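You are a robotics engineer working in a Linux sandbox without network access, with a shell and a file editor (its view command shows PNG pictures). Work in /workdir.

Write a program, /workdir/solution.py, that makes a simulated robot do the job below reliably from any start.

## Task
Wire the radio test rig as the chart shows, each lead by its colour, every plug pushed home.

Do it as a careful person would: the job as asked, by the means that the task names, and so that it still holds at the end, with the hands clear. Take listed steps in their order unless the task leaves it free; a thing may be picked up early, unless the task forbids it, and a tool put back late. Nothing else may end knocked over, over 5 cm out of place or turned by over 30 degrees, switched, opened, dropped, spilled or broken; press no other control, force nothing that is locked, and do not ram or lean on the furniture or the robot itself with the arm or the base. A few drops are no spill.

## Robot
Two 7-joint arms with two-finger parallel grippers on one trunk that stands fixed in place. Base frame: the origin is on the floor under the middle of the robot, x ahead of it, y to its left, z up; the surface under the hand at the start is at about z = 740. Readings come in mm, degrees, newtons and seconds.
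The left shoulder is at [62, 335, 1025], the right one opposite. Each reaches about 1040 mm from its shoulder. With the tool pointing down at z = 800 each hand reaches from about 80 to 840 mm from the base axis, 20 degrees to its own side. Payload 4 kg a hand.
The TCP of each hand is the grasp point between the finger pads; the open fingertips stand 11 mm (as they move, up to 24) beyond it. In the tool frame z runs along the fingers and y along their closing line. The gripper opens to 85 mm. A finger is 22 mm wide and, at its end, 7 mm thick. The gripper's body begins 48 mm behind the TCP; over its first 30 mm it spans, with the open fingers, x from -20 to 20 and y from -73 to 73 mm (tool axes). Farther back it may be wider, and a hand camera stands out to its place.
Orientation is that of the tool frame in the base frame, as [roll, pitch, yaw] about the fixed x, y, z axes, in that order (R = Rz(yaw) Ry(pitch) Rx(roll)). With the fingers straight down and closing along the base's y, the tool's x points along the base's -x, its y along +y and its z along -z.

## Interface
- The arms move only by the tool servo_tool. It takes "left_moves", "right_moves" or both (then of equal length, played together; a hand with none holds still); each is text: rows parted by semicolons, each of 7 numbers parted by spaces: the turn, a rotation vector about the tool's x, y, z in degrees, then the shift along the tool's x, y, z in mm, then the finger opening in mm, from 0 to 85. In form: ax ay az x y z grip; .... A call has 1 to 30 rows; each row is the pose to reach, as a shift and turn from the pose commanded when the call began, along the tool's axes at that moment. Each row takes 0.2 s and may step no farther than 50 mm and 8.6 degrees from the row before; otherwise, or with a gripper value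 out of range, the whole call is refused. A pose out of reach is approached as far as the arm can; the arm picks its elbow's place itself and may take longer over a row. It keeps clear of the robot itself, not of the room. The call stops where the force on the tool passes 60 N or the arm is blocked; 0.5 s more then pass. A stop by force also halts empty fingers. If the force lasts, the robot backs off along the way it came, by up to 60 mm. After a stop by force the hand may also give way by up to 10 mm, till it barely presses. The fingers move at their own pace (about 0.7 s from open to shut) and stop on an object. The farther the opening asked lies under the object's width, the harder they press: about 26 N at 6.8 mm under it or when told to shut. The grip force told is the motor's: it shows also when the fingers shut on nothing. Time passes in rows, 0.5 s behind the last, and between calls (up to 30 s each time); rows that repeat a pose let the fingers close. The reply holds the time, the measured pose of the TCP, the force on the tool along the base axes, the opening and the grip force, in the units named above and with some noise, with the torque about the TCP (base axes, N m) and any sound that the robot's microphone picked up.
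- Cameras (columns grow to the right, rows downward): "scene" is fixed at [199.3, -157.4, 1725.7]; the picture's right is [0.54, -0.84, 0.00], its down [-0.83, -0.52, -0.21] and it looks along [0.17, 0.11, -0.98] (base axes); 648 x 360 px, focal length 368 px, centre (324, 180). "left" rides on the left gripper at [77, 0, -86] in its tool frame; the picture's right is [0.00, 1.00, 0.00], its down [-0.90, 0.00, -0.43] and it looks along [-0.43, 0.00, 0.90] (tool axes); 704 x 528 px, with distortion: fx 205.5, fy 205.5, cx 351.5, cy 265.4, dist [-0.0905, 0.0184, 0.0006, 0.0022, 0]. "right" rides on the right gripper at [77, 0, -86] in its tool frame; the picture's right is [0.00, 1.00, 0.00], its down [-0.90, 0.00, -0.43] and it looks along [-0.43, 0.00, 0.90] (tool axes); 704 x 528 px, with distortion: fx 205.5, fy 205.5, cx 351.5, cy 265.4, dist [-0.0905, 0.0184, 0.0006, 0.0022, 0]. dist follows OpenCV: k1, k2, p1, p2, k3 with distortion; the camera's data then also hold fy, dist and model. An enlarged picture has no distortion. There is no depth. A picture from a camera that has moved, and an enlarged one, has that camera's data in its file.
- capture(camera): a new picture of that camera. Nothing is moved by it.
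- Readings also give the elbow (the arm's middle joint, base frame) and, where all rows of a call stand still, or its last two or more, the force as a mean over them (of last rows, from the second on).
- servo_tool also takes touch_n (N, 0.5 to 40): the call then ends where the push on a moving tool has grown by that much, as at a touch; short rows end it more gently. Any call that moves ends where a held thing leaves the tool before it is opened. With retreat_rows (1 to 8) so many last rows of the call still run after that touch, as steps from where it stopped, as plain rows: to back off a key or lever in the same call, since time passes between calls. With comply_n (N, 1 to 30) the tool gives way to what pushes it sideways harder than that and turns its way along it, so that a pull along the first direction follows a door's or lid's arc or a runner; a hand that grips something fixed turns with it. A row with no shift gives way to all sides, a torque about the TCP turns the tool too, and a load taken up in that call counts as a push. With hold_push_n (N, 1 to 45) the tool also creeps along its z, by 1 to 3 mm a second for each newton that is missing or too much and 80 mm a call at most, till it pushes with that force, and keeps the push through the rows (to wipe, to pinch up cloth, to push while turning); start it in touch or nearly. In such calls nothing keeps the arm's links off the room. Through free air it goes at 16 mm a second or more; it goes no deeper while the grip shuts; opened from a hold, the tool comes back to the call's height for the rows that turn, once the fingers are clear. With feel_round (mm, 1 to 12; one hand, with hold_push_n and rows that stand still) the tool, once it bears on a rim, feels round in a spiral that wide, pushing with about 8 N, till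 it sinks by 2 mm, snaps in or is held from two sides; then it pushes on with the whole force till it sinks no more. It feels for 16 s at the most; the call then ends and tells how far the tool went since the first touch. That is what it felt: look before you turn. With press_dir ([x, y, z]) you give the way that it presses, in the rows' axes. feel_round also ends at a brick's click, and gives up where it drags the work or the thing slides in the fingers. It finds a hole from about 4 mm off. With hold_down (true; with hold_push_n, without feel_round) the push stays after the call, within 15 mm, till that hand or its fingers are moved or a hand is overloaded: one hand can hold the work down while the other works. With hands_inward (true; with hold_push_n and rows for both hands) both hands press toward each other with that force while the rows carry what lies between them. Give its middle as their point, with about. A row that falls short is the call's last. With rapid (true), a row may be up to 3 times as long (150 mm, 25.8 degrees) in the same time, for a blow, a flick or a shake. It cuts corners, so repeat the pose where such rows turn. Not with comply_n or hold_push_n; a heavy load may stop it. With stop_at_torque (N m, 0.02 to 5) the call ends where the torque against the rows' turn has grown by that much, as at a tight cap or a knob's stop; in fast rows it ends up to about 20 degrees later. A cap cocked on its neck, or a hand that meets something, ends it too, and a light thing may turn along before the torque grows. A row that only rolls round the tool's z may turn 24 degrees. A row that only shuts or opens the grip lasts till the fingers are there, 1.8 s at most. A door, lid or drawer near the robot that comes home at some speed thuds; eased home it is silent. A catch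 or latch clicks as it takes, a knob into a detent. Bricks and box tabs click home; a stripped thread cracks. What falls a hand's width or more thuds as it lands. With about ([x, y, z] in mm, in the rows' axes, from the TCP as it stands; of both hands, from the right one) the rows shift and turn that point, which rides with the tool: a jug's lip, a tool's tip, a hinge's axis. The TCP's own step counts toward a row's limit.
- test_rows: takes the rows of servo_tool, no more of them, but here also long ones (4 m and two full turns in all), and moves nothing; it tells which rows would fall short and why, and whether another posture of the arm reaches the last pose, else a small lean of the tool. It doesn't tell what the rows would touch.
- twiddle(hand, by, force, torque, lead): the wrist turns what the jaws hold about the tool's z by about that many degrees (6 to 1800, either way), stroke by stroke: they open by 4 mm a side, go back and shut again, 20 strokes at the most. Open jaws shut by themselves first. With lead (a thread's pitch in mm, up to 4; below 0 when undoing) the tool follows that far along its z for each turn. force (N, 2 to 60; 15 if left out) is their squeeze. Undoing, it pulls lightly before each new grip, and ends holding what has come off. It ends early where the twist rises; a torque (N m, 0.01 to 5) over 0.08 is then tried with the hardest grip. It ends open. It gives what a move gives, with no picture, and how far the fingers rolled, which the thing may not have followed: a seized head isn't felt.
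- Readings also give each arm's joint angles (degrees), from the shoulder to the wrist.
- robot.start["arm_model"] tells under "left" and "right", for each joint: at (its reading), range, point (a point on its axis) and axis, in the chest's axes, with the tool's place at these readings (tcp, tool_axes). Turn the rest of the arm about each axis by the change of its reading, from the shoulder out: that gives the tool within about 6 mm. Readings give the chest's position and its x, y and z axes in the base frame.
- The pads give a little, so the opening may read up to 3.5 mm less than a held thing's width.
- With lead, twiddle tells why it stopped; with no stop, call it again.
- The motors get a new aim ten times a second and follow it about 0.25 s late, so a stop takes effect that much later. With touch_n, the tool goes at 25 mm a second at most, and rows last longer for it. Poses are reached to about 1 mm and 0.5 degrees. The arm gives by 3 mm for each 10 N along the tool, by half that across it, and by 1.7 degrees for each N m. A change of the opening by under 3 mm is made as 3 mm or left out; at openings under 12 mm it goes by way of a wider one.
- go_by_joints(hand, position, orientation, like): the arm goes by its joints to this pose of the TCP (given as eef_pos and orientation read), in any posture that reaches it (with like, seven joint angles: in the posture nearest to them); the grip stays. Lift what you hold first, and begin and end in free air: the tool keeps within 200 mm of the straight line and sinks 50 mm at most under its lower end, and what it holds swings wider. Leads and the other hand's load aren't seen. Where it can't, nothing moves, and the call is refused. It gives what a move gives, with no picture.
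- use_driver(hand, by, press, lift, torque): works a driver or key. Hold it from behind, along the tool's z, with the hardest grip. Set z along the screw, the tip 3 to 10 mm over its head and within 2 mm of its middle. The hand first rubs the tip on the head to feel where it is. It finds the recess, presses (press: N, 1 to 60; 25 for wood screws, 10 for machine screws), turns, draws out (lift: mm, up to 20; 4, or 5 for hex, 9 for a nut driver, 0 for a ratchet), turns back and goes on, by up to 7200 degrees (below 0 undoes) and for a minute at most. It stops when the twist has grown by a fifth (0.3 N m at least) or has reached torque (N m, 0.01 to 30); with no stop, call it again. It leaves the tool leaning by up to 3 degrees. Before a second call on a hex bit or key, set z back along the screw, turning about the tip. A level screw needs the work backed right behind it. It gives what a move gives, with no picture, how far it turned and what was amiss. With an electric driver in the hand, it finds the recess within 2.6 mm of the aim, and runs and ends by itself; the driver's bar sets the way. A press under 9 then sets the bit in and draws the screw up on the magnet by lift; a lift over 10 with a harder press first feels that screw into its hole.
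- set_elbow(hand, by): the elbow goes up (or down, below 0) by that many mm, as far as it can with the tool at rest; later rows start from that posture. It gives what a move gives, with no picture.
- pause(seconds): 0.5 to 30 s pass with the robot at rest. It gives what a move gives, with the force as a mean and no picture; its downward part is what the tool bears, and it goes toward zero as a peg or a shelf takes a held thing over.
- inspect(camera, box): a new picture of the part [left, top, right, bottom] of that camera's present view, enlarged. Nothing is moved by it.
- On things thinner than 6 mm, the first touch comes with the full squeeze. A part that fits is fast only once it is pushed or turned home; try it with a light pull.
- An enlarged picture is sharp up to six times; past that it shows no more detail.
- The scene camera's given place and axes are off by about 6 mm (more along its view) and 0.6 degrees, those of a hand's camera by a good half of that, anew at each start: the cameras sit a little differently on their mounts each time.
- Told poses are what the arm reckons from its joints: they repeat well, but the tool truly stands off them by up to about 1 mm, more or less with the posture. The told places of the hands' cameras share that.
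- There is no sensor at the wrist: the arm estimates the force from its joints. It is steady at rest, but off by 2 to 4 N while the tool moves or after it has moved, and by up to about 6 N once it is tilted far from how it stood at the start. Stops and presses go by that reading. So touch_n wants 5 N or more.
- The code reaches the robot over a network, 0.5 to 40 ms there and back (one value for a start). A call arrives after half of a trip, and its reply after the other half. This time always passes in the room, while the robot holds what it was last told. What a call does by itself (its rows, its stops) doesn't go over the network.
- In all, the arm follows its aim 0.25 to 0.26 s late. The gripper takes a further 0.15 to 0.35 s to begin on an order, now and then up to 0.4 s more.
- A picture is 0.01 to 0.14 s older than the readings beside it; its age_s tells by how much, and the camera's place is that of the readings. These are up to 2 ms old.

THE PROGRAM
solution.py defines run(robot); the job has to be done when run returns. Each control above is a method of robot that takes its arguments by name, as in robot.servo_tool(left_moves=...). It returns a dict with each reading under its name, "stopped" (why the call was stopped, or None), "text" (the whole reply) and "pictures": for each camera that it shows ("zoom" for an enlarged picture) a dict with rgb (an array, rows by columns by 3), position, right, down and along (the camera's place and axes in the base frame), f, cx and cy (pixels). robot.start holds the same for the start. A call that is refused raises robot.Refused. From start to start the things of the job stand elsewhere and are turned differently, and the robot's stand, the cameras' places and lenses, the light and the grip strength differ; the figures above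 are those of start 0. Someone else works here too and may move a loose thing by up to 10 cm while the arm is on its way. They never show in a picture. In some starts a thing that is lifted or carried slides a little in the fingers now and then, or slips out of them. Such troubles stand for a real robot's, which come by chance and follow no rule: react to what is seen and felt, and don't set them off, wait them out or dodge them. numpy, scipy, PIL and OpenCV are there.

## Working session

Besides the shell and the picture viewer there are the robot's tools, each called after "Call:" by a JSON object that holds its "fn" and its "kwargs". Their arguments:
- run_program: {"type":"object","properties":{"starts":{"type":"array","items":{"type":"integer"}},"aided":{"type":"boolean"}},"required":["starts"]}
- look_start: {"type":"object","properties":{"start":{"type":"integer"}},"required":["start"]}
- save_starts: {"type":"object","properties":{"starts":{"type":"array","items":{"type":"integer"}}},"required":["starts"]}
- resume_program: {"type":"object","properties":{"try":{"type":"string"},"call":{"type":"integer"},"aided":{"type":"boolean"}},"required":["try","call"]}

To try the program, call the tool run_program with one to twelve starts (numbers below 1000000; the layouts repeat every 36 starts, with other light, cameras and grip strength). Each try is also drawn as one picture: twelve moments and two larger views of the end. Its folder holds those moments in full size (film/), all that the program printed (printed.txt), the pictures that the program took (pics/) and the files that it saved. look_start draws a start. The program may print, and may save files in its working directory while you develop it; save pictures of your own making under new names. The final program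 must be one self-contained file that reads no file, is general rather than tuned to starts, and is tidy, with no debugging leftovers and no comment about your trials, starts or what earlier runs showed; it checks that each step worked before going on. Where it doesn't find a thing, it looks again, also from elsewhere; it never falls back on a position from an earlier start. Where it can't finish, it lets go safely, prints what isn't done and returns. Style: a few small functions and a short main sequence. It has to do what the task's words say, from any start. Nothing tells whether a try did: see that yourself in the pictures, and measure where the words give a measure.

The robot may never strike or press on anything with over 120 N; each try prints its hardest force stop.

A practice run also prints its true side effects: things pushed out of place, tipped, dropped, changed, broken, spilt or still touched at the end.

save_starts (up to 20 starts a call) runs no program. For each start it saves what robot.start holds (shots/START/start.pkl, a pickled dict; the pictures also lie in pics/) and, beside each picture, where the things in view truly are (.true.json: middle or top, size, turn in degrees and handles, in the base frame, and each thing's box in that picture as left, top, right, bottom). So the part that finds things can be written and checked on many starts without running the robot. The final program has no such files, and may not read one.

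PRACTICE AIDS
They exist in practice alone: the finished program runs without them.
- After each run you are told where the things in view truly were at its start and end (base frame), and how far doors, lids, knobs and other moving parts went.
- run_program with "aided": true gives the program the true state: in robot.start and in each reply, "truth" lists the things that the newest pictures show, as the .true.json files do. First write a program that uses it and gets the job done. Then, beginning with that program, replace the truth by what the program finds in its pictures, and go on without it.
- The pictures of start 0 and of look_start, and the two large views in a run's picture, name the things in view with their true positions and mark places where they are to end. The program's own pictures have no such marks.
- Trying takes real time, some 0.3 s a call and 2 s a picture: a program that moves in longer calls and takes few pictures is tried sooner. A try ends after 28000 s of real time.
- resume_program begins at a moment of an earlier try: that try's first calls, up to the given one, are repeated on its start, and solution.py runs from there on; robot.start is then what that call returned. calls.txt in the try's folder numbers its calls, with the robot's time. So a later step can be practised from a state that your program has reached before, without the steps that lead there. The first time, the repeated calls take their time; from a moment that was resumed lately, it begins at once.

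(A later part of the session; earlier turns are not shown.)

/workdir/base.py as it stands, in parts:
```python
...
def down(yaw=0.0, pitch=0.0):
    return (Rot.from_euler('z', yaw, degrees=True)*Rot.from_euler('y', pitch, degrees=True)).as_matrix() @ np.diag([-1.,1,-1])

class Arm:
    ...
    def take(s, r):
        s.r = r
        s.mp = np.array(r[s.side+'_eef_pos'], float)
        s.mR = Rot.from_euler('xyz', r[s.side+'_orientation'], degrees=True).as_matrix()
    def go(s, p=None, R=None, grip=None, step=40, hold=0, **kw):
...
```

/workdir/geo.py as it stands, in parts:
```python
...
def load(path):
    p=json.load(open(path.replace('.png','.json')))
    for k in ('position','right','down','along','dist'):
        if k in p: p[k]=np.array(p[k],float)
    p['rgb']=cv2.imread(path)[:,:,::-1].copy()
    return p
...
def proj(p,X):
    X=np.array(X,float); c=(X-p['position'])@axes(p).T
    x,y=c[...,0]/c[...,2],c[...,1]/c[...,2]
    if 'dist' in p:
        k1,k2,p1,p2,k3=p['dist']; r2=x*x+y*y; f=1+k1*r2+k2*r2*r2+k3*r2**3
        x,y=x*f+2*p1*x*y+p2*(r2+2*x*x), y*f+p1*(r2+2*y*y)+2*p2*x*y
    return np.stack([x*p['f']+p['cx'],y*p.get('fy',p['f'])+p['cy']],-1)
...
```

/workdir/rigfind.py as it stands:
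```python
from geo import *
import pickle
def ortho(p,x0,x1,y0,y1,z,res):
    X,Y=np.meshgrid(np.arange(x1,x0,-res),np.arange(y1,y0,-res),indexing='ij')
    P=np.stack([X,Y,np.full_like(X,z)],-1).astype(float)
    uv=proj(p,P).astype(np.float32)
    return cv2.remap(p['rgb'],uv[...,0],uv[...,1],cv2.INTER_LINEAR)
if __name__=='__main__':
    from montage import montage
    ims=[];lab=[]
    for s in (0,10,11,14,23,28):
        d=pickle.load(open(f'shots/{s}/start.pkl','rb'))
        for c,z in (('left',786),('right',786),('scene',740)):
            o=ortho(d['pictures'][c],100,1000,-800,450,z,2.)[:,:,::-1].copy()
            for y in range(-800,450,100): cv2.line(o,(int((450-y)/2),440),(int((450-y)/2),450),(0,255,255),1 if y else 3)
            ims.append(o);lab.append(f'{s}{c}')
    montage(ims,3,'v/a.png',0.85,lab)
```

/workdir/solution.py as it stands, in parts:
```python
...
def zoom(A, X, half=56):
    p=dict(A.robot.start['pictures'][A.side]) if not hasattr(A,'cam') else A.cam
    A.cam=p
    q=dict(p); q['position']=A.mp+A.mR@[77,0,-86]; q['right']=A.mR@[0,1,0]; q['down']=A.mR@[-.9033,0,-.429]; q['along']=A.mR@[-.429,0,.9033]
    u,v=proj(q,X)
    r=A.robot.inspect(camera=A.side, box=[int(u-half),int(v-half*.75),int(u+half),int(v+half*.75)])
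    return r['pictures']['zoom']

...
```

View /workdir/v/a.png

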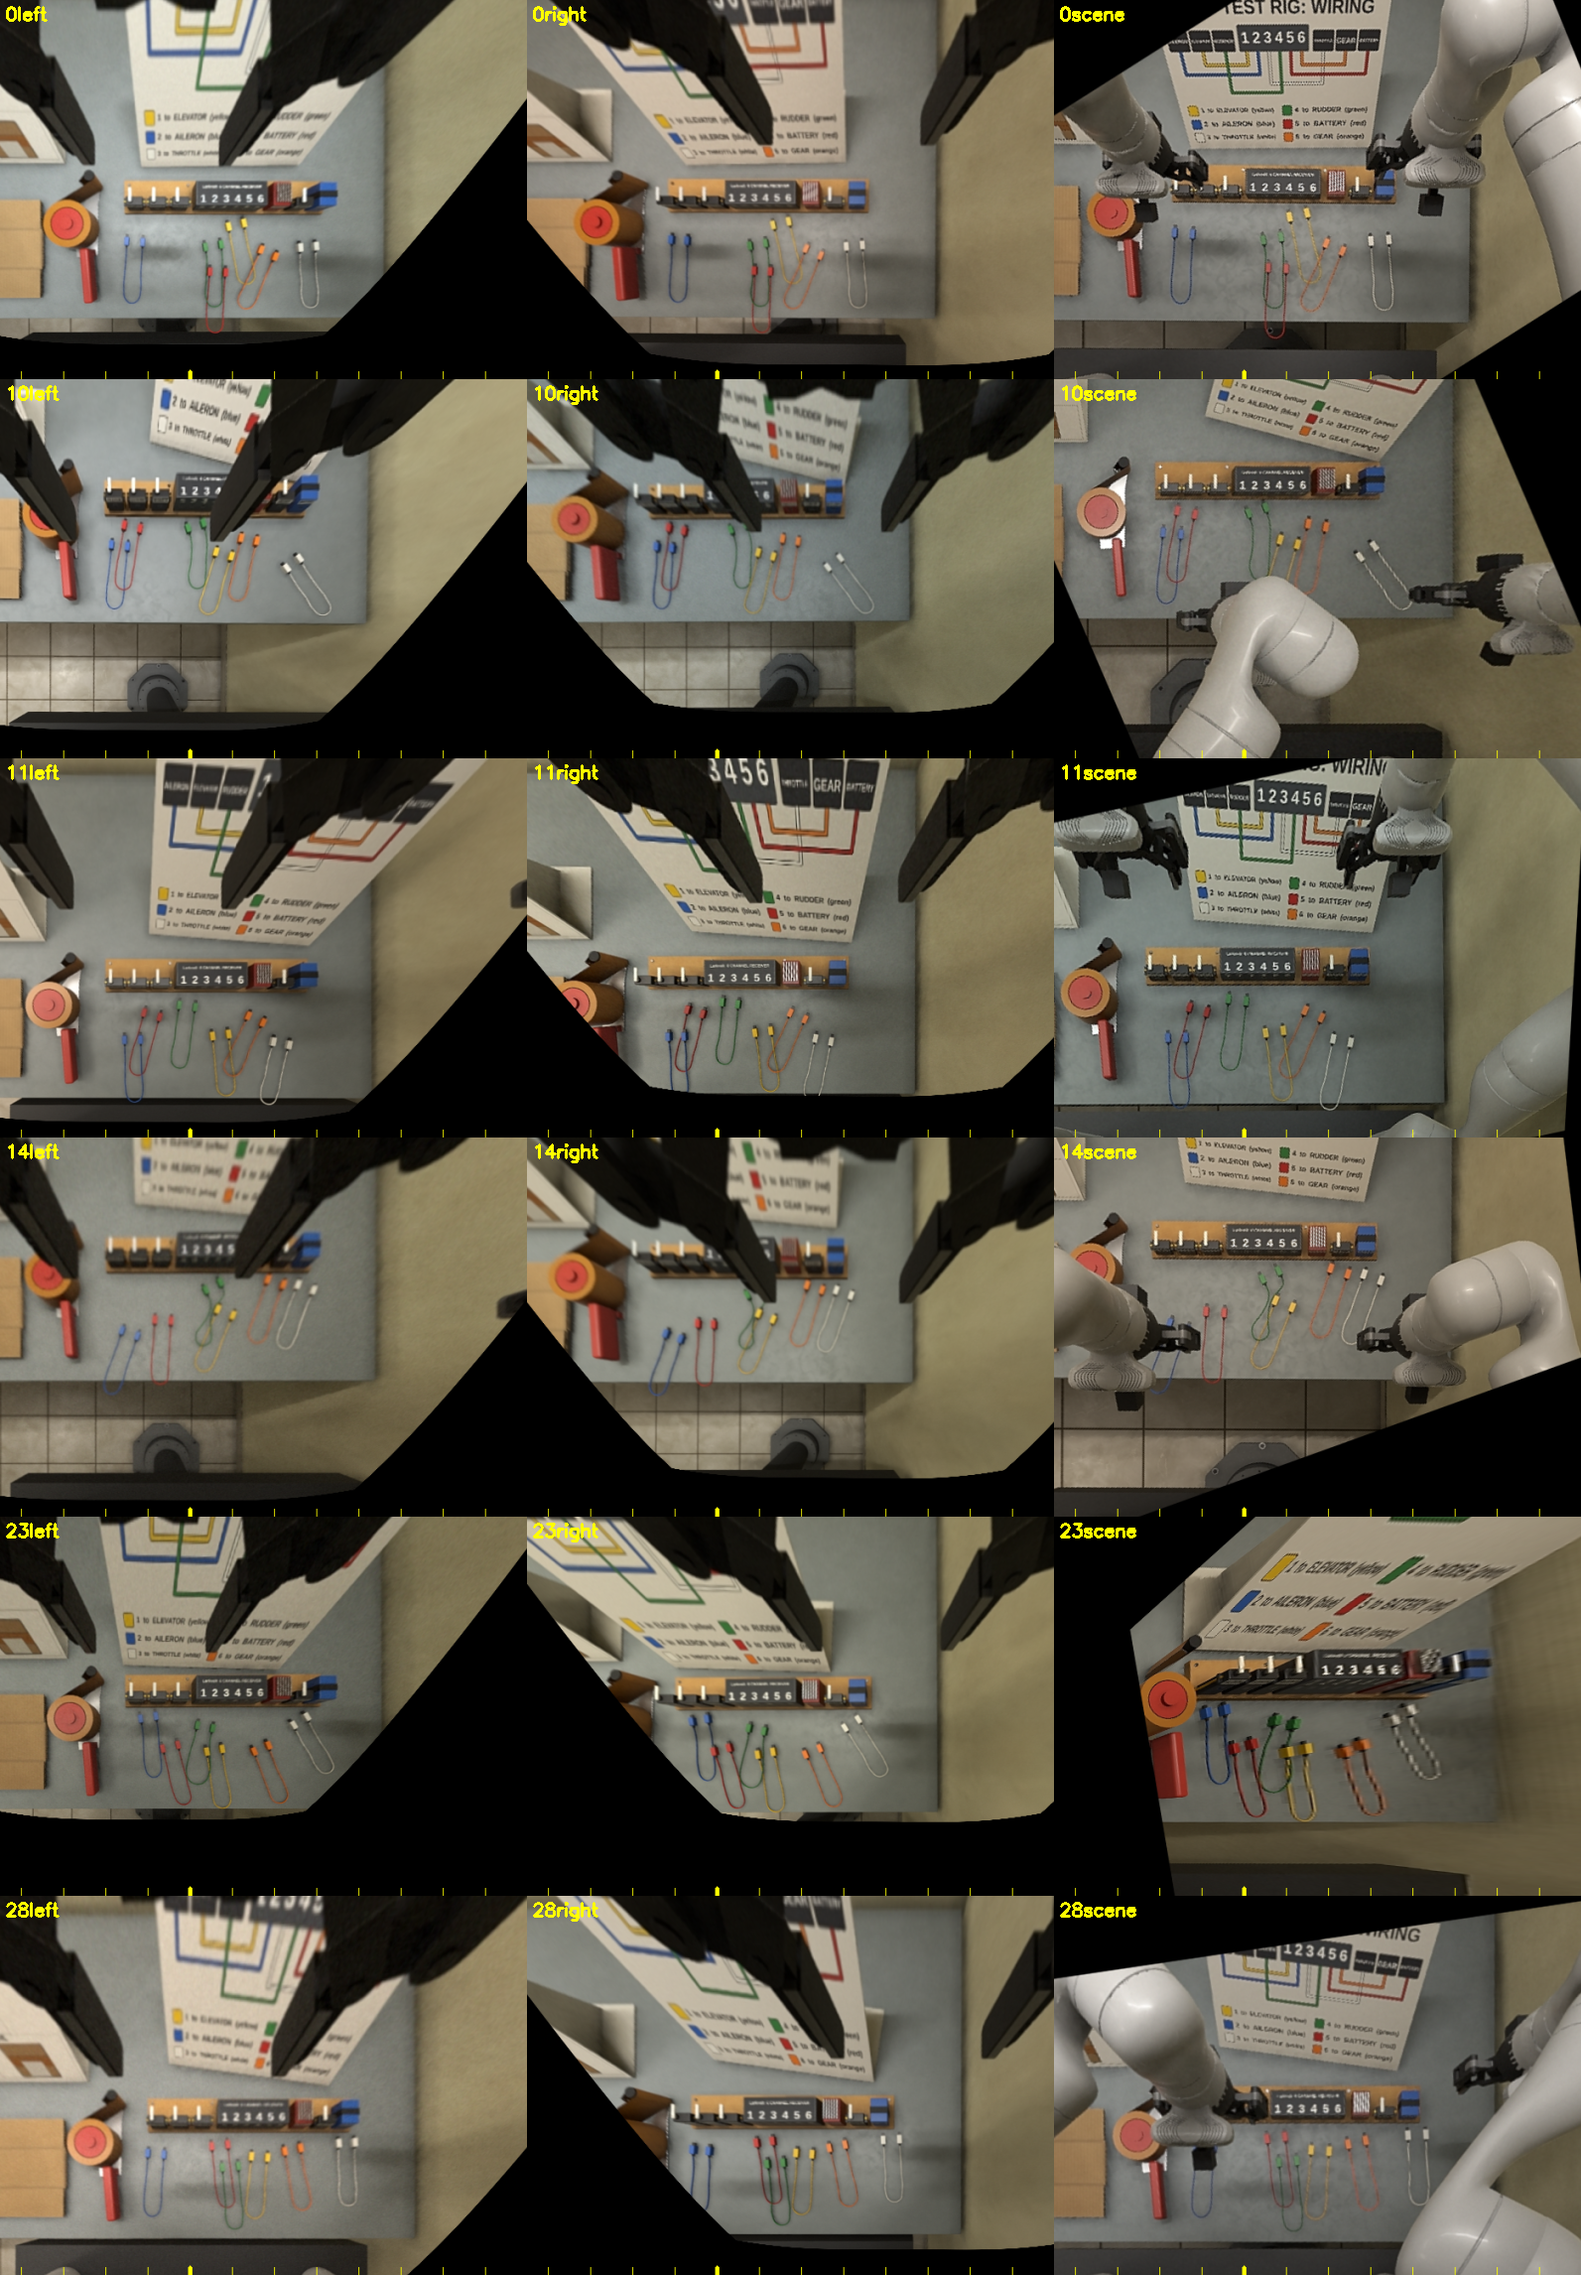

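```bash
cd /workdir; python3 -c "
from rigfind import *
p=load('runs/003_start0/pics/011_zoom.png')
o=ortho(p,480,640,-400,200,786,0.4)[:,:,::-1].copy()
for y in range(-400,200,20): cv2.line(o,(int((200-y)/.4),385),(int((200-y)/.4),400),(0,255,255),1 if y%100 else 3)
for x in range(480,640,20): cv2.line(o,(0,int((640-x)/.4)),(15,int((640-x)/.4)),(0,255,255),1 if x%100 else 3)
cv2.imwrite('v/a.png',o)
# wall from floor edge
import pickle
for s in (10,14):
    d=pickle.load(open(f'shots/{s}/start.pkl','rb'))
    for c in ('left','right'):
        o=ortho(d['pictures'][c],-300,700,-800,0,0,4.)
        cv2.imwrite(f'v/w{s}{c}.png',o[:,:,::-1])
        g=o.astype(float); r=(g[...,0]-g[...,2])/(g.sum(-1)+1); prof=np.median(r[40:120],0); k=np.argmax(np.abs(np.convolve(prof,[1,1,1,-1,-1,-1],'same'))[10:-10])+10; print(s,c,-4*k)
"
```

```text
10 left -172
10 right -176
14 left -196
14 right -188
```

View /workdir/v/a.png

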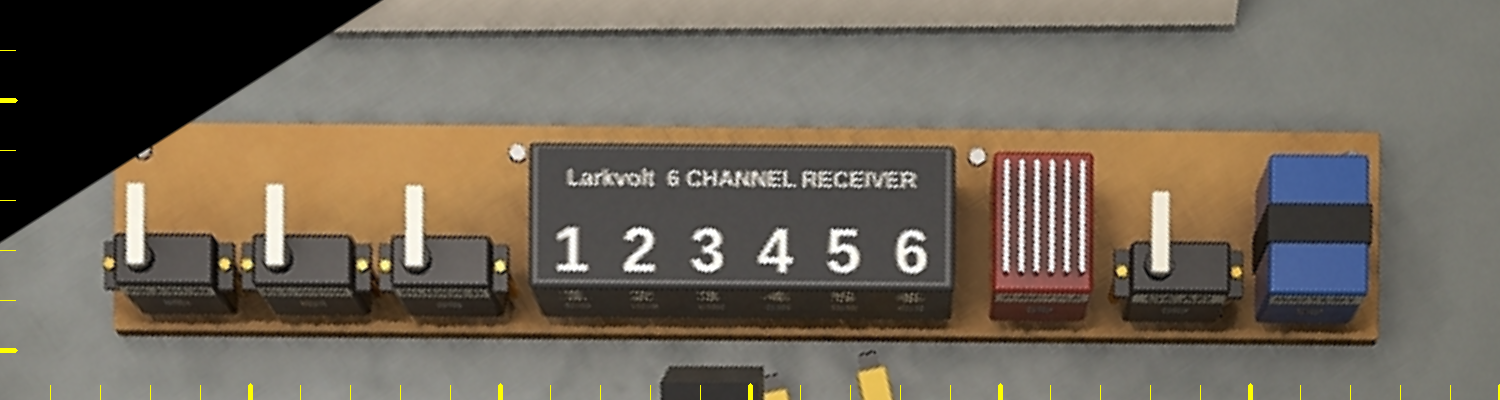

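```bash
cd /workdir; cat > rig2.py <<'E'
from geo import *
import pickle
from scipy.spatial.transform import Rotation as Rot
def sample(p,P):
    uv=proj(p,P).astype(np.float32)
    return cv2.remap(p['rgb'],uv[...,0],uv[...,1],cv2.INTER_LINEAR)
def plane(origin,a,b,na,nb):
    return origin+np.arange(na)[:,None,None]*a+np.arange(nb)[None,:,None]*b
def tones(rgb):
    l=np.log(rgb.astype(np.float32)+12)
    return np.dstack([l.mean(-1),1.5*(l[...,0]-l[...,1]),1.5*(l[...,2]-l[...,1])])
def rig_template():
    t=np.full((100,560,3),(125,130,130),np.uint8)
    def box(x0,x1,y,w,c): t[20+x0:20+x1,280+y-w//2:280+y+w//2]=c
    box(0,75,0,520,(175,125,70))
    box(0,57,0,170,(70,70,70))
    for y in (230,175,120,-175):
        box(0,20,y,48,(60,60,60)); box(10,42,y+11,6,(235,235,225))
    box(0,56,-120,40,(165,95,90)); box(0,56,-230,40,(60,90,165)); box(20,36,-230,40,(45,45,45))
    for k in range(6): box(5,23,int(round(67.5-27*k)),12,(165,165,165))
    return cv2.resize(t,None,fx=.5,fy=.5,interpolation=cv2.INTER_AREA)
def find(p):
    T=tones(rig_template()); best=(-1,)
    for yaw in range(-12,13,3):
        R=Rot.from_euler('z',yaw,degrees=True).as_matrix()
        o=np.array([600,-50,786])+R@[-350,-600,0]
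        m=cv2.matchTemplate(tones(sample(p,plane(o,2*R[:,0],2*R[:,1],350,600))),T,cv2.TM_CCOEFF_NORMED)
        _,s,_,(j,i)=cv2.minMaxLoc(m)
        if s>best[0]: best=(s,yaw,o+R@[2*i+19.5,2*j+279.5,-19])
    return best
if __name__=='__main__':
  for s in range(36):
    d=pickle.load(open(f'shots/{s}/start.pkl','rb'))
    print(s,' | '.join('%.2f %3d %4.0f %4.0f'%(b[0],b[1],*b[2][:2]) for b in (find(d['pictures'][c]) for c in ('left','right','scene'))), 'elbow',d['right_elbow'])
E
time python3 rig2.py
```

```text
0 0.38   3  504 -100 | 0.42   0  508 -102 | 0.27   0  514  -94 elbow [155.1, -432.2, 1422.0]
1 0.35   3  598  -57 | 0.29   3  602  -52 | 0.48   0  604  -40 elbow [235.9, -423.9, 1395.1]
2 0.27   0  358  206 | 0.32  -3  592 -150 | 0.50   0  608 -150 elbow [246.0, -238.9, 1391.9]
3 0.42   3  558  -53 | 0.34   3  550  -55 | 0.38   3  562  -53 elbow [160.9, -392.0, 1428.9]
4 0.36   3  553  -45 | 0.32   0  560  -50 | 0.38   3  557  -39 elbow [195.9, -406.0, 1416.1]
5 0.41   3  508  -53 | 0.41   0  508  -50 | 0.36   3  510  -53 elbow [164.9, -174.8, 1401.9]
6 0.41   3  552 -105 | 0.31   3  546 -103 | 0.33   0  560 -102 elbow [205.0, -427.9, 1407.9]
7 0.39   3  502  -58 | 0.36   0  506  -54 | 0.38   3  503  -44 elbow [188.8, -234.9, 1414.0]
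8 0.35   3  604  -52 | 0.30  -3  595  -52 | 0.28   3  606  -60 elbow [194.9, -406.0, 1416.1]
9 0.41   3  508  -53 | 0.43   0  510  -48 | 0.35   3  508  -59 elbow [215.0, -425.9, 1403.8]
10 0.21  12  669  -58 | 0.26   0  678  -48 | 0.50   0  718  -52 elbow [228.0, -427.0, 1398.9]
11 0.46   0  458  -52 | 0.47   0  462  -54 | 0.37   3  459  -36 elbow [219.0, -424.0, 1403.2]
12 0.48   0  460 -102 | 0.41   0  462 -102 | 0.43   0  468 -110 elbow [204.0, -235.0, 1409.2]
13 0.38   3  504  -54 | 0.36  -3  498  -47 | 0.24  12  476  -44 elbow [141.9, -415.0, 1428.9]
14 0.24 -12  660  -43 | 0.26   0  674  -52 | 0.44   0  706  -48 elbow [179.9, -395.0, 1423.0]
15 0.30   3  602 -100 | 0.30  -3  589 -100 | 0.47   0  598  -88 elbow [140.0, -215.2, 1422.1]
16 0.44   0  508 -102 | 0.30   0  506 -106 | 0.44   3  508 -103 elbow [201.0, -275.0, 1418.0]
17 0.51   0  514 -152 | 0.39   0  512 -158 | 0.48   3  510 -143 elbow [243.0, -249.0, 1395.0]
18 0.55   0  462  -52 | 0.46   0  458  -50 | 0.49   0  458  -50 elbow [164.1, -393.0, 1427.9]
19 0.34   3  604  -50 | 0.29  -3  589  -56 | 0.52   0  614  -54 elbow [162.1, -393.1, 1428.0]
20 0.34   3  606  -98 | 0.24  -3  595 -104 | 0.44   0  608 -106 elbow [252.0, -251.0, 1390.8]
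21 0.41   3  507  -49 | 0.41   0  506  -50 | 0.36   0  502  -40 elbow [271.1, -385.0, 1385.0]
22 0.47   3  503  -52 | 0.37   3  506  -53 | 0.33  -3  506  -42 elbow [156.1, -368.1, 1433.2]
23 0.40   3  560 -101 | 0.35   0  554 -102 | 0.23   0  576 -140 elbow [264.1, -244.0, 1382.9]
24 0.34   3  599  -47 | 0.35   3  616  -54 | 0.25  -9  584  -36 elbow [261.2, -395.0, 1389.0]
25 0.47   0  514  -48 | 0.38   3  500  -56 | 0.41   0  526  -30 elbow [179.0, -413.9, 1420.2]
26 0.39   3  499  -52 | 0.35   0  504  -56 | 0.30   3  506  -53 elbow [185.2, -394.0, 1421.9]
27 0.42   3  509  -49 | 0.45   0  510  -52 | 0.37   3  506  -63 elbow [231.0, -415.1, 1399.9]
28 0.42   3  451 -150 | 0.38   0  458 -154 | 0.34   0  464 -150 elbow [180.9, -281.1, 1425.1]
29 0.34   3  552  -55 | 0.31  -3  541  -51 | 0.26   0  546  -42 elbow [228.0, -417.9, 1400.8]
30 0.44   3  451  -50 | 0.46   0  458  -56 | 0.41   3  471  -45 elbow [179.0, -415.0, 1418.9]
31 0.55   0  460  -54 | 0.51   0  462  -52 | 0.46   0  456  -44 elbow [213.9, -429.0, 1404.2]
32 0.39   3  506  -59 | 0.41   0  508  -48 | 0.25   0  496  -42 elbow [163.0, -393.0, 1427.9]
33 0.40   3  502  -54 | 0.36   3  501  -48 | 0.22  -3  480   10 elbow [170.0, -416.1, 1422.2]
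34 0.43   3  508  -99 | 0.42   0  508 -100 | 0.38   0  522 -100 elbow [218.1, -475.9, 1385.9]
35 0.41   3  502  -54 | 0.43   0  512  -50 | 0.39   3  506  -55 elbow [158.0, -390.1, 1429.9]
real	0m46.809s
user	0m35.048s
sys	0m9.048s
```

```bash
cd /workdir; cat > fk.py <<'E'
import numpy as np, pickle
from scipy.spatial.transform import Rotation as Rot
def fk(start, side, q):
    m=start['arm_model'][side]
    p,R=np.array(m['tcp'],float),np.array(m['tool_axes'],float).T
    pts=np.array(m['point'],float)
    for i in range(6,-1,-1):
        T=Rot.from_rotvec(np.array(m['axis'][i])*(q[i]-m['at'][i]),degrees=True).as_matrix()
        o=np.array(m['point'][i]); p=o+T@(p-o); R=T@R; pts[i:]=o+(pts[i:]-o)@T.T
    c=np.array(start['chest position'])
    return p+c,R,pts+c
E
python3 -c "
from fk import *
np.set_printoptions(precision=0,suppress=True)
for s in range(0,36,1):
    d=pickle.load(open(f'shots/{s}/start.pkl','rb'))
    print(s,np.array(d['left_joint angles']),np.array(d['right_joint angles']), d['pictures']['scene']['position']) if s in (0,2,3,5,7,12,13,15,16,21,23,25,28,33) else 0
d=pickle.load(open(f'shots/0/start.pkl','rb'))
for side in ('left','right'):
  for q in ([0,0,0,90,0,90,180],[20,0,0,90,0,90,170],[0,-10,0,100,0,8,170],[0,-10,0,100,170,-8,0],[20,10,20,90,165,-80,0],[20,10,20,90,-165,-80,0]):
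    p,R,pts=fk(d,side,q); print(side,q,p,Rot.from_matrix(R).as_euler('xyz',degrees=True),pts[3])
"

```

```text
0 [ 16.  25. -25.  80.  11.  77. 138.] [-43.  20. -65.  84.  18.  87. 159.] [ 199. -157. 1726.]
2 [ 42.  21.  -4.  86.   2.  73. 133.] [  28.   29.   64.   80.  -25.   86. -146.] [ 336. -152. 1732.]
3 [ -4.  31. -41.  75.  20.  82. 144.] [-28.  17. -46.  83.  12.  86. 162.] [ 257. -103. 1727.]
5 [ 20.  23. -20.  77.   8.  81. 141.] [  59.   25.   84.   86.  -25.   91. -156.] [ 119.   52. 1708.]
7 [  8.  22. -31.  84.  11.  78. 141.] [  40.   22.   59.   90.  -19.   79. -159.] [  86.  -83. 1696.]
12 [ 20.  22. -20.  70.   8.  88. 141.] [  37.   23.   66.   92.  -22.   79. -148.] [ 157.  133. 1682.]
13 [ 13.  22. -25.  84.  10.  76. 141.] [-41.  17. -75.  90.  17.  86. 146.] [-117.  347. 1430.]
15 [  1.  24. -42.  84.  16.  78. 136.] [  60.   18.   81.   91.  -18.   86. -158.] [ 290. -173. 1700.]
16 [ 24.  24. -16.  66.   6.  91. 141.] [  24.   20.   51.   93.  -16.   75. -150.] [ 110.   23. 1680.]
21 [ -1.  32. -38.  76.  20.  79. 143.] [-13.  32. -50.  82.  24.  77. 142.] [ 272.  614. 1460.]
23 [ 10.  36. -32.  69.  18.  80. 140.] [  25.   31.   53.   80.  -25.   81. -152.] [ 302.  683. 1065.]
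25 [  8.  37. -35.  70.  20.  79. 139.] [-31.  21. -73.  86.  20.  88. 139.] [ 389.  678. 1342.]
28 [ 47.  22.  -1.  68.   0.  89. 131.] [  26.   17.   58.   94.  -15.   77. -146.] [ 199. -157. 1720.]
33 [ 17.  22. -23.  74.   8.  85. 141.] [-34.  20. -74.  86.  19.  88. 140.] [  20. 1016. 1281.]
left [0, 0, 0, 90, 0, 90, 180] [ 374.  329. 1136.] [ 180.   -0. -180.] [  60.  335. 1446.]
left [20, 0, 0, 90, 0, 90, 170] [ 355.  221. 1136.] [180.  -0. 170.] [  62.  335. 1446.]
left [0, -10, 0, 100, 0, 8, 170] [ 608.  329. 1396.] [-129.   77. -128.] [ -13.  335. 1439.]
left [0, -10, 0, 100, 170, -8, 0] [ 608.  322. 1397.] [-128.   77. -129.] [ -13.  335. 1439.]
left [20, 10, 20, 90, 165, -80, 0] [ 447.  244. 1084.] [-169.    0. -178.] [ 133.  310. 1439.]
left [20, 10, 20, 90, -165, -80, 0] [ 448.  402. 1093.] [162.   0. 177.] [ 133.  310. 1439.]
right [0, 0, 0, 90, 0, 90, 180] [ 374. -329. 1136.] [180.  -0. 180.] [  60. -335. 1446.]
right [20, 0, 0, 90, 0, 90, 170] [ 355. -221. 1136.] [ 180.   -0. -170.] [  62. -335. 1446.]
right [0, -10, 0, 100, 0, 8, 170] [ 608. -329. 1396.] [129.  77. 128.] [ -13. -335. 1439.]
right [0, -10, 0, 100, 170, -8, 0] [ 608. -322. 1397.] [128.  77. 129.] [ -13. -335. 1439.]
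right [20, 10, 20, 90, 165, -80, 0] [ 447. -244. 1084.] [169.   0. 178.] [ 133. -310. 1439.]
right [20, 10, 20, 90, -165, -80, 0] [ 448. -402. 1093.] [-162.    0. -177.] [ 133. -310. 1439.]
```

```bash
cd /workdir; (cat base.py; sed -n '3,$p' fk.py) > solution.py; cat >> solution.py <<'E'

def js(A,tag=''):
    r=A.r; s=A.side
    print(tag, r['time_s'], np.round(A.mp-A.p).astype(int), round(np.degrees(Rot.from_matrix(A.R.T@A.mR).magnitude())), np.round(r[s+'_joint angles']).astype(int), np.round(r[s+'_elbow']).astype(int), r['stopped'] or '')
def byj(A,q,p=None,R=None):
    if p is None: p,R,_=fk(A.robot.start,A.side,q)
    try:
        t=time.time()
        r=A.robot.go_by_joints(hand=A.side,position=list(map(float,p)),orientation=list(map(float,Rot.from_matrix(R).as_euler('xyz',degrees=True))),like=q)
        A.take(r); A.p,A.R=np.array(p,float),R; js(A,'byj %.1f'%(time.time()-t))
    except A.robot.Refused as e: print('refused',e)
def run(robot):
    R = Arm(robot,'right'); L = Arm(robot,'left')
    for A,s in ((R,-1),(L,1)):
        q7=np.sign(robot.start[A.side+'_joint angles'][6])
        byj(A,[15,-10,15,100,0,8,160*q7])
        byj(A,[15,-10,15,100,150,-8,10*q7])
        byj(A,[35,20,55,90,160,-80,20],[400,s*300,1050],down())
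    for p,yaw,t in [((400,-330,850),0,0),((400,-330,850),60,0),((400,-330,850),-60,0),((500,-330,850),0,15),((500,-330,850),60,15),((500,-330,850),-60,15),((500,-50,850),0,15),((450,100,850),90,10),((450,100,850),-60,10),((330,-250,850),0,0),((330,-250,850),0,10),((400,-300,1050),0,0)]:
        R.go(p,down(yaw,-t),hold=1); js(R,f'{p} {yaw} {t}')
E
```

```text
(no output)
```

Call:
{"fn": "run_program", "kwargs": {"starts": [0]}}

```text
start 0: the program ran to its end; ended at 65 s after 18 calls; force stops 0; side effects: none; picture: runs/009_start0/film.png
truly, at the start (base frame, mm): yellow lead middle [389.0, -154.0, 742.0]; yellow plug middle [479.0, -112.0, 744.0], turned -77.0 degrees; yellow plug middle [489.0, -153.0, 744.0], turned -77.0 degrees; blue lead middle [341.0, 141.0, 742.0]; blue plug middle [440.0, 156.0, 744.0], turned -94.0 degrees; blue plug middle [438.0, 114.0, 744.0], turned -94.0 degrees; white lead middle [328.0, -333.0, 742.0]; white plug middle [424.0, -304.0, 744.0], turned -85.0 degrees; white plug middle [428.0, -346.0, 744.0], turned -85.0 degrees; green lead middle [331.0, -77.0, 742.0]; green plug middle [425.0, -51.0, 744.0], turned -80.0 degrees; green plug middle [432.0, -93.0, 744.0], turned -80.0 degrees; red lead middle [261.0, -80.0, 742.0]; red plug middle [360.0, -64.0, 744.0], turned -93.0 degrees; red plug middle [358.0, -106.0, 744.0], turned -93.0 degrees; orange lead middle [319.0, -182.0, 743.0]
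truly, at the end (base frame, mm): yellow lead middle [389.0, -154.0, 742.0]; yellow plug middle [479.0, -112.0, 744.0], turned -77.0 degrees; yellow plug middle [489.0, -153.0, 744.0], turned -77.0 degrees; blue lead middle [341.0, 141.0, 742.0]; blue plug middle [440.0, 156.0, 744.0], turned -94.0 degrees; blue plug middle [438.0, 114.0, 744.0], turned -94.0 degrees; white lead middle [328.0, -333.0, 742.0]; white plug middle [424.0, -304.0, 744.0], turned -85.0 degrees; white plug middle [428.0, -346.0, 744.0], turned -85.0 degrees; green lead middle [331.0, -77.0, 742.0]; green plug middle [425.0, -51.0, 744.0], turned -80.0 degrees; green plug middle [432.0, -93.0, 744.0], turned -80.0 degrees; red lead middle [261.0, -80.0, 742.0]; red plug middle [360.0, -64.0, 744.0], turned -93.0 degrees; red plug middle [358.0, -106.0, 744.0], turned -93.0 degrees; orange lead middle [319.0, -182.0, 743.0]
byj 4.2 4.9 [-1  0  0] 0 [ 15 -10  15 100   0   8 160] [  -8 -354 1439] 
byj 7.0 12.8 [1 0 0] 0 [ 11 -10  12 100 145  -8  15] [  -7 -349 1440] 
byj 4.5 16.8 [0 0 0] 0 [ 52   6  52 102 175 -75   2] [  96 -297 1443] 
byj 3.6 21.0 [0 0 0] 0 [ 17 -10  17 100   2   8 158] [  -8  357 1439] 
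byj 9.7 28.9 [0 0 0] 0 [ 12 -10  13 100 142  -8  18] [  -7  350 1440] 
byj 3.9 33.0 [0 0 0] 0 [ 50   6  51 102 175 -75   2] [  97  297 1443] 
(400, -330, 850) 0 0 34.9 [0 0 0] 0 [ 33  26  44 124 152 -40  30] [ 223 -232 1400] 
(400, -330, 850) 60 0 37.2 [0 0 0] 0 [ 21  23  27 123 163 -37  78] [ 219 -275 1411] 
(400, -330, 850) -60 0 40.9 [0 0 0] 0 [ 44  32  62 124 140 -47 -17] [ 232 -177 1377] 
(500, -330, 850) 0 15 43.2 [0 0 0] 0 [ 26  28  35 121 140 -26  39] [ 242 -248 1395] 
(500, -330, 850) 60 15 45.6 [-1  0  0] 0 [ -1  30  12 112 147 -40  98] [ 268 -340 1390] 
(500, -330, 850) -60 15 49.3 [0 0 0] 0 [ 52  44  66 113 138 -44 -26] [ 251  -99 1321] 
(500, -50, 850) 0 15 51.6 [0 0 0] 0 [ 69  42  49 103 143 -39  -4] [ 168  -68 1336] 
(450, 100, 850) 90 10 54.7 [0 0 0] 0 [ 53  43  17  83 156 -51  63] [ 237 -102 1331] 
(450, 100, 850) -60 10 59.2 [0 0 0] 0 [ 79  61  62  70 138 -76 -84] [ 138   31 1226] 
(330, -250, 850) 0 0 62.0 [0 0 0] 0 [ 56  21  50 134 152 -36  15] [ 154 -207 1416] 
(330, -250, 850) 0 10 63.1 [0 0 1] 0 [ 62  16  51 142 151 -21  13] [ 123 -230 1429] 
(400, -300, 1050) 0 0 65.0 [0 0 0] 0 [ 64   8  68 102 172 -75   6] [  97 -276 1441]
```

```bash
cd /workdir; python3 -c "
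from rig2 import *
import glob
f=sorted(glob.glob('runs/004_start0/pics/*zoom.png'))
out=[]
for k,y in ((6,75.97),(8,-58.6)):
    p=load(f[k]); 
    out.append(sample(p,plane(np.array([514.8,y+7,768.95+4]),np.array([0,0,-.025]),np.array([0,-.025,0]),320,560)))
    g=out[-1].mean(-1); 
    for prof in (g[130:190].mean(0),g[:,200:360].mean(1)):
        th=(prof.max()+np.median(prof[:20]))/2; e=np.where(np.diff(prof>th))[0]*.025; print(e, e[-1]-e[0],e[2]-e[1])
"
mkdir -p src; cat > src/a_core.py <<'E'
"""Wire the radio test rig as its chart shows, with the hands' cameras as the only eyes."""
import cv2
import numpy as np
from scipy.optimize import least_squares, linear_sum_assignment
from scipy.spatial.transform import Rotation

UP = np.array([0.0, 0.0, 1.0])
BENCH_Z = 740.0

# The rig's frame: origin amid the sockets on their front plane, x into them, y left, z up.
SOCKETS = {"AILERON": 230.0, "ELEVATOR": 175.0, "RUDDER": 120.0,
           "1": 67.5, "2": 40.5, "3": 13.5, "4": -13.5, "5": -40.5, "6": -67.5,
           "THROTTLE": -120.0, "GEAR": -175.0, "BATTERY": -230.0}
SOCKET_HEIGHT = 27.0
RECEIVER_HEIGHT = 46.0

FINGERTIP = 24.5            # from the TCP, along the tool, with the fingers nearly shut
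WRIST = 310.0               # from the TCP back to the wrist's middle
REACH = (275.0, 705.0)      # comfortable span from the shoulder to the wrist


class Trouble(Exception):
    """A step did not work out."""


# ---------------------------------------------------------------- geometry

def turn(yaw=0.0, pitch=0.0, roll=0.0):
    return Rotation.from_euler("xyz", [roll, pitch, yaw], degrees=True).as_matrix()


def upright(yaw=0.0, lean=0.0, roll=0.0):
    """Tool axes with the fingers down, leaning toward the heading, and the camera behind them."""
    return turn(yaw, -lean, roll) @ np.diag([-1.0, 1.0, -1.0])


class Frame:
    """A place and its axes (the columns of a matrix)."""

    def __init__(self, at, axes):
        self.at, self.axes = np.array(at, float), np.array(axes, float)

    def __call__(self, points):
        return self.at + np.asarray(points, float) @ self.axes.T

    def __matmul__(self, other):
        return Frame(self(other.at), self.axes @ other.axes)

    def local(self, points):
        return (np.asarray(points, float) - self.at) @ self.axes

    def inverse(self):
        return Frame(self.local(np.zeros(3)), self.axes.T)

    def moved(self, shift):
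        return Frame(self.at + shift, self.axes)

    def nudged(self, change):
        """This frame after a shift (mm) and a turn (degrees) along its own axes."""
        return self @ Frame(change[:3], Rotation.from_rotvec(change[3:], degrees=True).as_matrix())

    @property
    def yaw(self):
        return np.degrees(np.arctan2(self.axes[1, 0], self.axes[0, 0]))


class View:
    """A picture with its camera, whose told place is corrected by the given error."""

    def __init__(self, picture, error=np.zeros(6)):
        self.rgb, self.f = picture["rgb"], picture["f"]
        self.centre = np.array([picture["cx"], picture["cy"]])
        self.radial = picture.get("dist", (0.0, 0.0))[:2]
        axes = np.array([picture["right"], picture["down"], picture["along"]]).T
        self.told = Frame(picture["position"], Rotation.from_matrix(axes).as_matrix())
        self.camera = self.told.nudged(error)

    def pixels(self, points):
        ahead = self.camera.local(points)
        flat = ahead[..., :2] / np.maximum(ahead[..., 2:], 1.0)
        r2 = (flat ** 2).sum(-1, keepdims=True)
        return self.centre + self.f * flat * (1 + self.radial[0] * r2 + self.radial[1] * r2 ** 2)

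    def flatten(self, origin, down, right, shape):
        """The picture as it falls on a plane: origin is the first pixel, down and right are its steps."""
        rows, columns = np.mgrid[:shape[0], :shape[1]]
        at = self.pixels(origin + rows[..., None] * down + columns[..., None] * right).astype(np.float32)
        return cv2.remap(self.rgb, at[..., 0], at[..., 1], cv2.INTER_LINEAR)


# ---------------------------------------------------------------- hands

class Hand:
    """One arm: keeps its commanded pose, its last readings and its camera's mounting error."""

    def __init__(self, robot, side):
        self.robot, self.side, self.sign = robot, side, 1 if side == "left" else -1
        self.model = robot.start["arm_model"][side]
        self.shoulder = np.add(robot.start["chest position"], self.model["point"][1])
        self.read(robot.start)
        self.aim, self.grip = self.pose, 85.0
        self.wide = View(robot.start["pictures"][side])
        self.mount = self.pose.inverse() @ self.wide.told
        self.error = np.zeros(6)
        self.home = Frame([400, 320 * self.sign, 1050], upright())

    def read(self, reply):
        roll, pitch, yaw = reply[self.side + "_orientation"]
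        self.pose = Frame(reply[self.side + "_eef_pos"], turn(yaw, pitch, roll))
        self.width = reply[self.side + "_grip_width"]
        self.force = np.array(reply[self.side + "_wrist_force"])
        self.stopped, self.text = reply["stopped"], reply["text"]

    def reaches(self, pose):
        return REACH[0] < np.linalg.norm(pose([0, 0, -WRIST]) - self.shoulder) < REACH[1]

    def move(self, *poses, grip=None, step=35.0, rest=0, **options):
        """Go through the poses in straight lines, step mm a row. Tells whether nothing stopped the hand."""
        self.grip = self.grip if grip is None else grip
        path = [self.aim]
        for pose in poses:
            start = path[-1]
            change = (start.inverse() @ pose)
            spin = Rotation.from_matrix(change.axes).as_rotvec(degrees=True)
            count = int(max(np.linalg.norm(change.at) / step, np.linalg.norm(spin) / 8)) + 1
            path += [start.nudged(np.r_[change.at, spin] * k / count) for k in range(1, count + 1)]
        path = (path[1:] or path) + path[-1:] * rest
        for first in range(0, len(path), 30):
            part = path[first:first + 30]
            rows = [self.aim.inverse() @ pose for pose in part]
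            rows = [[*Rotation.from_matrix(r.axes).as_rotvec(degrees=True), *r.at, self.grip] for r in rows]
            text = "; ".join(" ".join(f"{value:.3f}" for value in row) for row in rows)
            self.read(self.robot.servo_tool(**{self.side + "_moves": text}, **options))
            self.aim = self.pose if self.stopped else part[-1]
            if self.stopped:
                return False
        return True

    def pose_at(self, joints):
        pose = Frame(self.model["tcp"], np.transpose(self.model["tool_axes"]))
        for k in reversed(range(7)):
            spin = np.multiply(self.model["axis"][k], joints[k] - self.model["at"][k])
            spin = Rotation.from_rotvec(spin, degrees=True).as_matrix()
            pose = Frame(self.model["point"][k] - spin @ self.model["point"][k], spin) @ pose
        return pose.moved(self.robot.start["chest position"])

    def swing(self, joints, pose=None):
        pose = pose or self.pose_at(joints)
        angles = Rotation.from_matrix(pose.axes).as_euler("xyz", degrees=True)
        self.read(self.robot.go_by_joints(hand=self.side, position=pose.at.tolist(),
                                          orientation=angles.tolist(), like=joints))
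        self.aim = self.pose

    def flip_wrist(self):
        """Take the posture in which the hand may turn far both ways and the elbow stays inward, off the wall."""
        roll = float(np.sign(self.model["at"][6]))
        self.swing([15, -10, 15, 100, 0, 8, 160 * roll])
        self.swing([15, -10, 15, 100, 150, -8, 10 * roll])
        self.swing([35, 20, 55, 90, 160, -80, 20], self.home)

    def look(self, frame, half):
        """An enlarged view of the box that reaches half (x, y, z) around the frame's origin."""
        corners = frame(np.array(np.meshgrid([-1, 1], [-1, 1], [-1, 1])).reshape(3, -1).T * half)
        self.wide.camera = (self.pose @ self.mount).nudged(self.error)
        pixels = self.wide.pixels(corners)
        size = np.array(self.wide.rgb.shape[1::-1])
        span = size * np.clip((np.ptp(pixels, axis=0) / size).max(), 1 / 6, 0.9)
        low = np.clip((pixels.min(0) + pixels.max(0) - span) / 2, 0, size - span)
        box = [int(value) for value in (*low, *(low + span))]
        return View(self.robot.inspect(camera=self.side, box=box)["pictures"]["zoom"], self.error)

    def eyeing(self, point, axes, distance):
        """The pose with these axes from which the camera has the point straight ahead."""
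        return Frame(point - axes @ self.mount([0, 0, distance]), axes)

E
cat > src/b_rig.py <<'E'

# ---------------------------------------------------------------- the rig

def tones(rgb):
    """Brightness, redness and blueness on a log scale, so that the light only adds to them."""
    log = np.log(rgb.astype(np.float32) + 12)
    return np.dstack([log.mean(-1), log[..., 0] - log[..., 1], log[..., 2] - log[..., 1]])


def receiver_template():
    """The receiver's top, a mm a pixel, from its back edge to its front edge."""
    top = np.full((4 * 52, 4 * 166), 70, np.uint8)
    for name in "123456":
        cv2.putText(top, name, (int(4 * (83 - SOCKETS[name]) - 35), 4 * 49), cv2.FONT_HERSHEY_SIMPLEX, 3.4, 235, 12)
    top[4 * 9:4 * 15, 4 * 14:4 * 152] = 120
    return cv2.resize(top, None, fx=0.25, fy=0.25, interpolation=cv2.INTER_AREA)


def spot_rig(view, middle):
    """The rig's frame to a few mm, by the digits on the receiver's top, and how well they matched."""
    template, found = receiver_template(), []
    for yaw in range(-20, 21, 4):
        sheet = Frame(middle, turn(yaw)) @ Frame([250, 300, 0], np.eye(3))
        top = view.flatten(sheet.at, -sheet.axes[:, 0], -sheet.axes[:, 1], (500, 600))
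        match = cv2.matchTemplate(cv2.cvtColor(top, cv2.COLOR_RGB2GRAY), template, cv2.TM_CCOEFF_NORMED)
        _, score, _, (column, row) = cv2.minMaxLoc(match)
        found.append((score, Frame(sheet([-row - 54, -column - 82.5, SOCKET_HEIGHT - RECEIVER_HEIGHT]), sheet.axes)))
    return max(found, key=lambda entry: entry[0])


def find_rig(hands):
    left, right = hands
    for hand, x, y in ((right, 450, -100), (right, 520, -200), (left, 450, 100), (right, 350, -100)):
        hand.move(Frame([x, y, 1060], upright(0, 12)), rest=1)
        middle = np.array([x + 130, y, BENCH_Z + RECEIVER_HEIGHT])
        score, rig = spot_rig(hand.look(Frame(middle, np.eye(3)), [180, 240, 0]), middle)
        log('rig', score, rig.at, rig.yaw)
        if score > 0.55:
            return rig
        hand.move(hand.home)
    raise Trouble("the rig was not found")


def socket_at(rig, name):
    return rig @ Frame([0, SOCKETS[name], 0], np.eye(3))


def peak(scores):
    """The row and column of the highest score, to a fraction of a pixel, and that score."""
    _, best, _, (column, row) = cv2.minMaxLoc(scores)
    rows, columns = np.mgrid[:scores.shape[0], :scores.shape[1]]
    weight = np.maximum(scores - best + 0.1, 0) * (np.hypot(rows - row, columns - column) < 6)
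    return np.array([(rows * weight).sum(), (columns * weight).sum()]) / weight.sum(), best


def spot_socket(view, socket, slack):
    """Where the socket's light frame shows on the front plane, within slack mm, and how well it matched."""
    template = np.zeros((64, 112), np.float32)
    template[6:-6, 6:-6], template[11:-11, 11:-11] = 1, 0
    template = cv2.GaussianBlur(template, (0, 0), 1.5)[:, 2:-2]
    shape = np.add(template.shape, int(20 * slack))
    down, right = -0.1 * socket.axes[:, 2], -0.1 * socket.axes[:, 1]
    origin = socket.at - (shape[0] - 1) / 2 * down - (shape[1] - 1) / 2 * right
    front = view.flatten(origin, down, right, shape).min(-1).astype(np.float32)
    (row, column), score = peak(cv2.matchTemplate(front, template, cv2.TM_CCOEFF_NORMED))
    return socket.at + (row - 10 * slack) * down + (column - 10 * slack) * right, score


def calibrate(hand, rig):
    """Look at the receiver's sockets from all round; this gives the camera's error and the rig's exact frame."""
    seen = []

    def misses(change):
        result = [change[:6] / [30, 30, 30, 3, 3, 3]]
        for view, names, pixels in seen:
            view.camera = view.told.nudged(change[:6])
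            fitted = rig.nudged(np.r_[change[6:9], 0, 0, change[9]])
            result.append((view.pixels([socket_at(fitted, name).at for name in names]) - pixels).ravel() * 200 / view.f)
        return np.concatenate(result + [change[6:] / 300])

    change, fitted = np.zeros(10), rig
    for yaw, lean, roll, distance in ((0, 20, 0, 200), (0, 20, 0, 280), (35, 20, 0, 200), (30, 35, -15, 190), (0, 42, 0, 180),
                                      (-30, 35, 15, 190), (-35, 20, 0, 200), (0, 8, -15, 190), (0, 8, 15, 190)):
        pose = hand.eyeing(fitted.at, upright(rig.yaw + yaw, lean, roll), distance)
        if not hand.reaches(pose):
            continue
        hand.move(pose, rest=2)
        view = hand.look(fitted, [5, 80, 12])
        spots = {name: spot_socket(view, socket_at(fitted, name), 4 if len(seen) > 2 else 10) for name in "123456"}
        names = [name for name in spots if spots[name][1] > 0.55]
        log('cal', hand.side, yaw, lean, roll, np.round([s[1] for s in spots.values()], 2), fitted.local([s[0] for s in spots.values()])[[0, 5], 1:].round(1).ravel())
        if len(names) >= 4:
            seen.append((view, names, view.pixels([spots[name][0] for name in names])))
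            change = least_squares(misses, change, loss="soft_l1", f_scale=0.3).x
            hand.error, fitted = change[:6], rig.nudged(np.r_[change[6:9], 0, 0, change[9]])
    log('calibrated', hand.side, change[:6].round(2), fitted.at.round(2), round(fitted.yaw, 2), 'rms', np.std(misses(change)[6:-4]).round(3), len(seen))
    if len(seen) < 4:
        raise Trouble("the receiver's sockets were not seen")
    return fitted

E
cat > src/dev.py <<'E'

import pickle, time
np.set_printoptions(suppress=True, linewidth=200, precision=2)
def log(*a):
    print(*[round(float(x), 2) if isinstance(x, (float, np.floating)) else x for x in a])
def dump(name, obj):
    pickle.dump(obj, open(name + '.pkl', 'wb'))
def vd(v):
    return dict(rgb=v.rgb, f=v.f, cx=v.centre[0], cy=v.centre[1], position=v.camera.at, right=v.camera.axes[:, 0], down=v.camera.axes[:, 1], along=v.camera.axes[:, 2])
E
cat src/a_core.py src/b_rig.py src/dev.py > solution.py; cat >> solution.py <<'E'

def run(robot):
    hands = [Hand(robot, 'left'), Hand(robot, 'right')]
    for h in hands: h.flip_wrist()
    rig = find_rig(hands)
    things = {(t['name'], tuple(t['centre'])): t for t in robot.start['truth']} if isinstance(robot.start['truth'], list) else {(t['name'], tuple(t['centre'])): t for t in robot.start['truth']['things']}
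    D = dict(survey=[], close=[], things=list(things.values()), fingers=[])
    for h in hands[::-1]:
        h.rig = rig = calibrate(h, rig)
        for y in (150,):
            c = rig @ Frame([-130, h.sign * y, -22], np.eye(3))
            h.move(Frame(c([17, 0, 210]), upright(rig.yaw)), rest=1)
            D['survey'].append((vd(h.look(c, [140, 170, 0])), rig.at, rig.axes))
        done = set()
        for (n, c), t in sorted(things.items(), key=lambda e: -h.sign * e[0][1][1]):
            if 'plug' not in n or (n in done and 'white' not in n) or (h.side == 'left') != (n[0] in 'brg'): continue
            done.add(n)
            f = Frame(c, turn(t['yaw'] + 90))
            for lean in (0, 10, 20):
                ax = upright(f.yaw, lean)
                pose = Frame(f([15, 0, 60]) - ax[:, 2] * 24, ax)
                if h.reaches(pose): break
            h.move(pose, grip=40, rest=2)
            v = h.look(f, [35, 35, 5]); tool = v.told @ h.mount.inverse()
            D['close'].append((vd(v), t, h.side, tool.at, tool.axes, h.width))
        h.move(h.home, grip=85)
    dump('data', D)
E
python3 -c "
import solution,cv2
cv2.imwrite('v/a.png',cv2.resize(solution.receiver_template(),None,fx=2.5,fy=2.5))"
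```

```text
[ 2.05   2.65  11.475 12.05 ] 10.0 8.825000000000001
[1.475 2.05  5.9   6.475] 5.0 3.85
[ 1.975  2.525 11.4   11.95 ] 9.975000000000001 8.875
[1.525 2.05  5.95  6.475] 4.95 3.9
```

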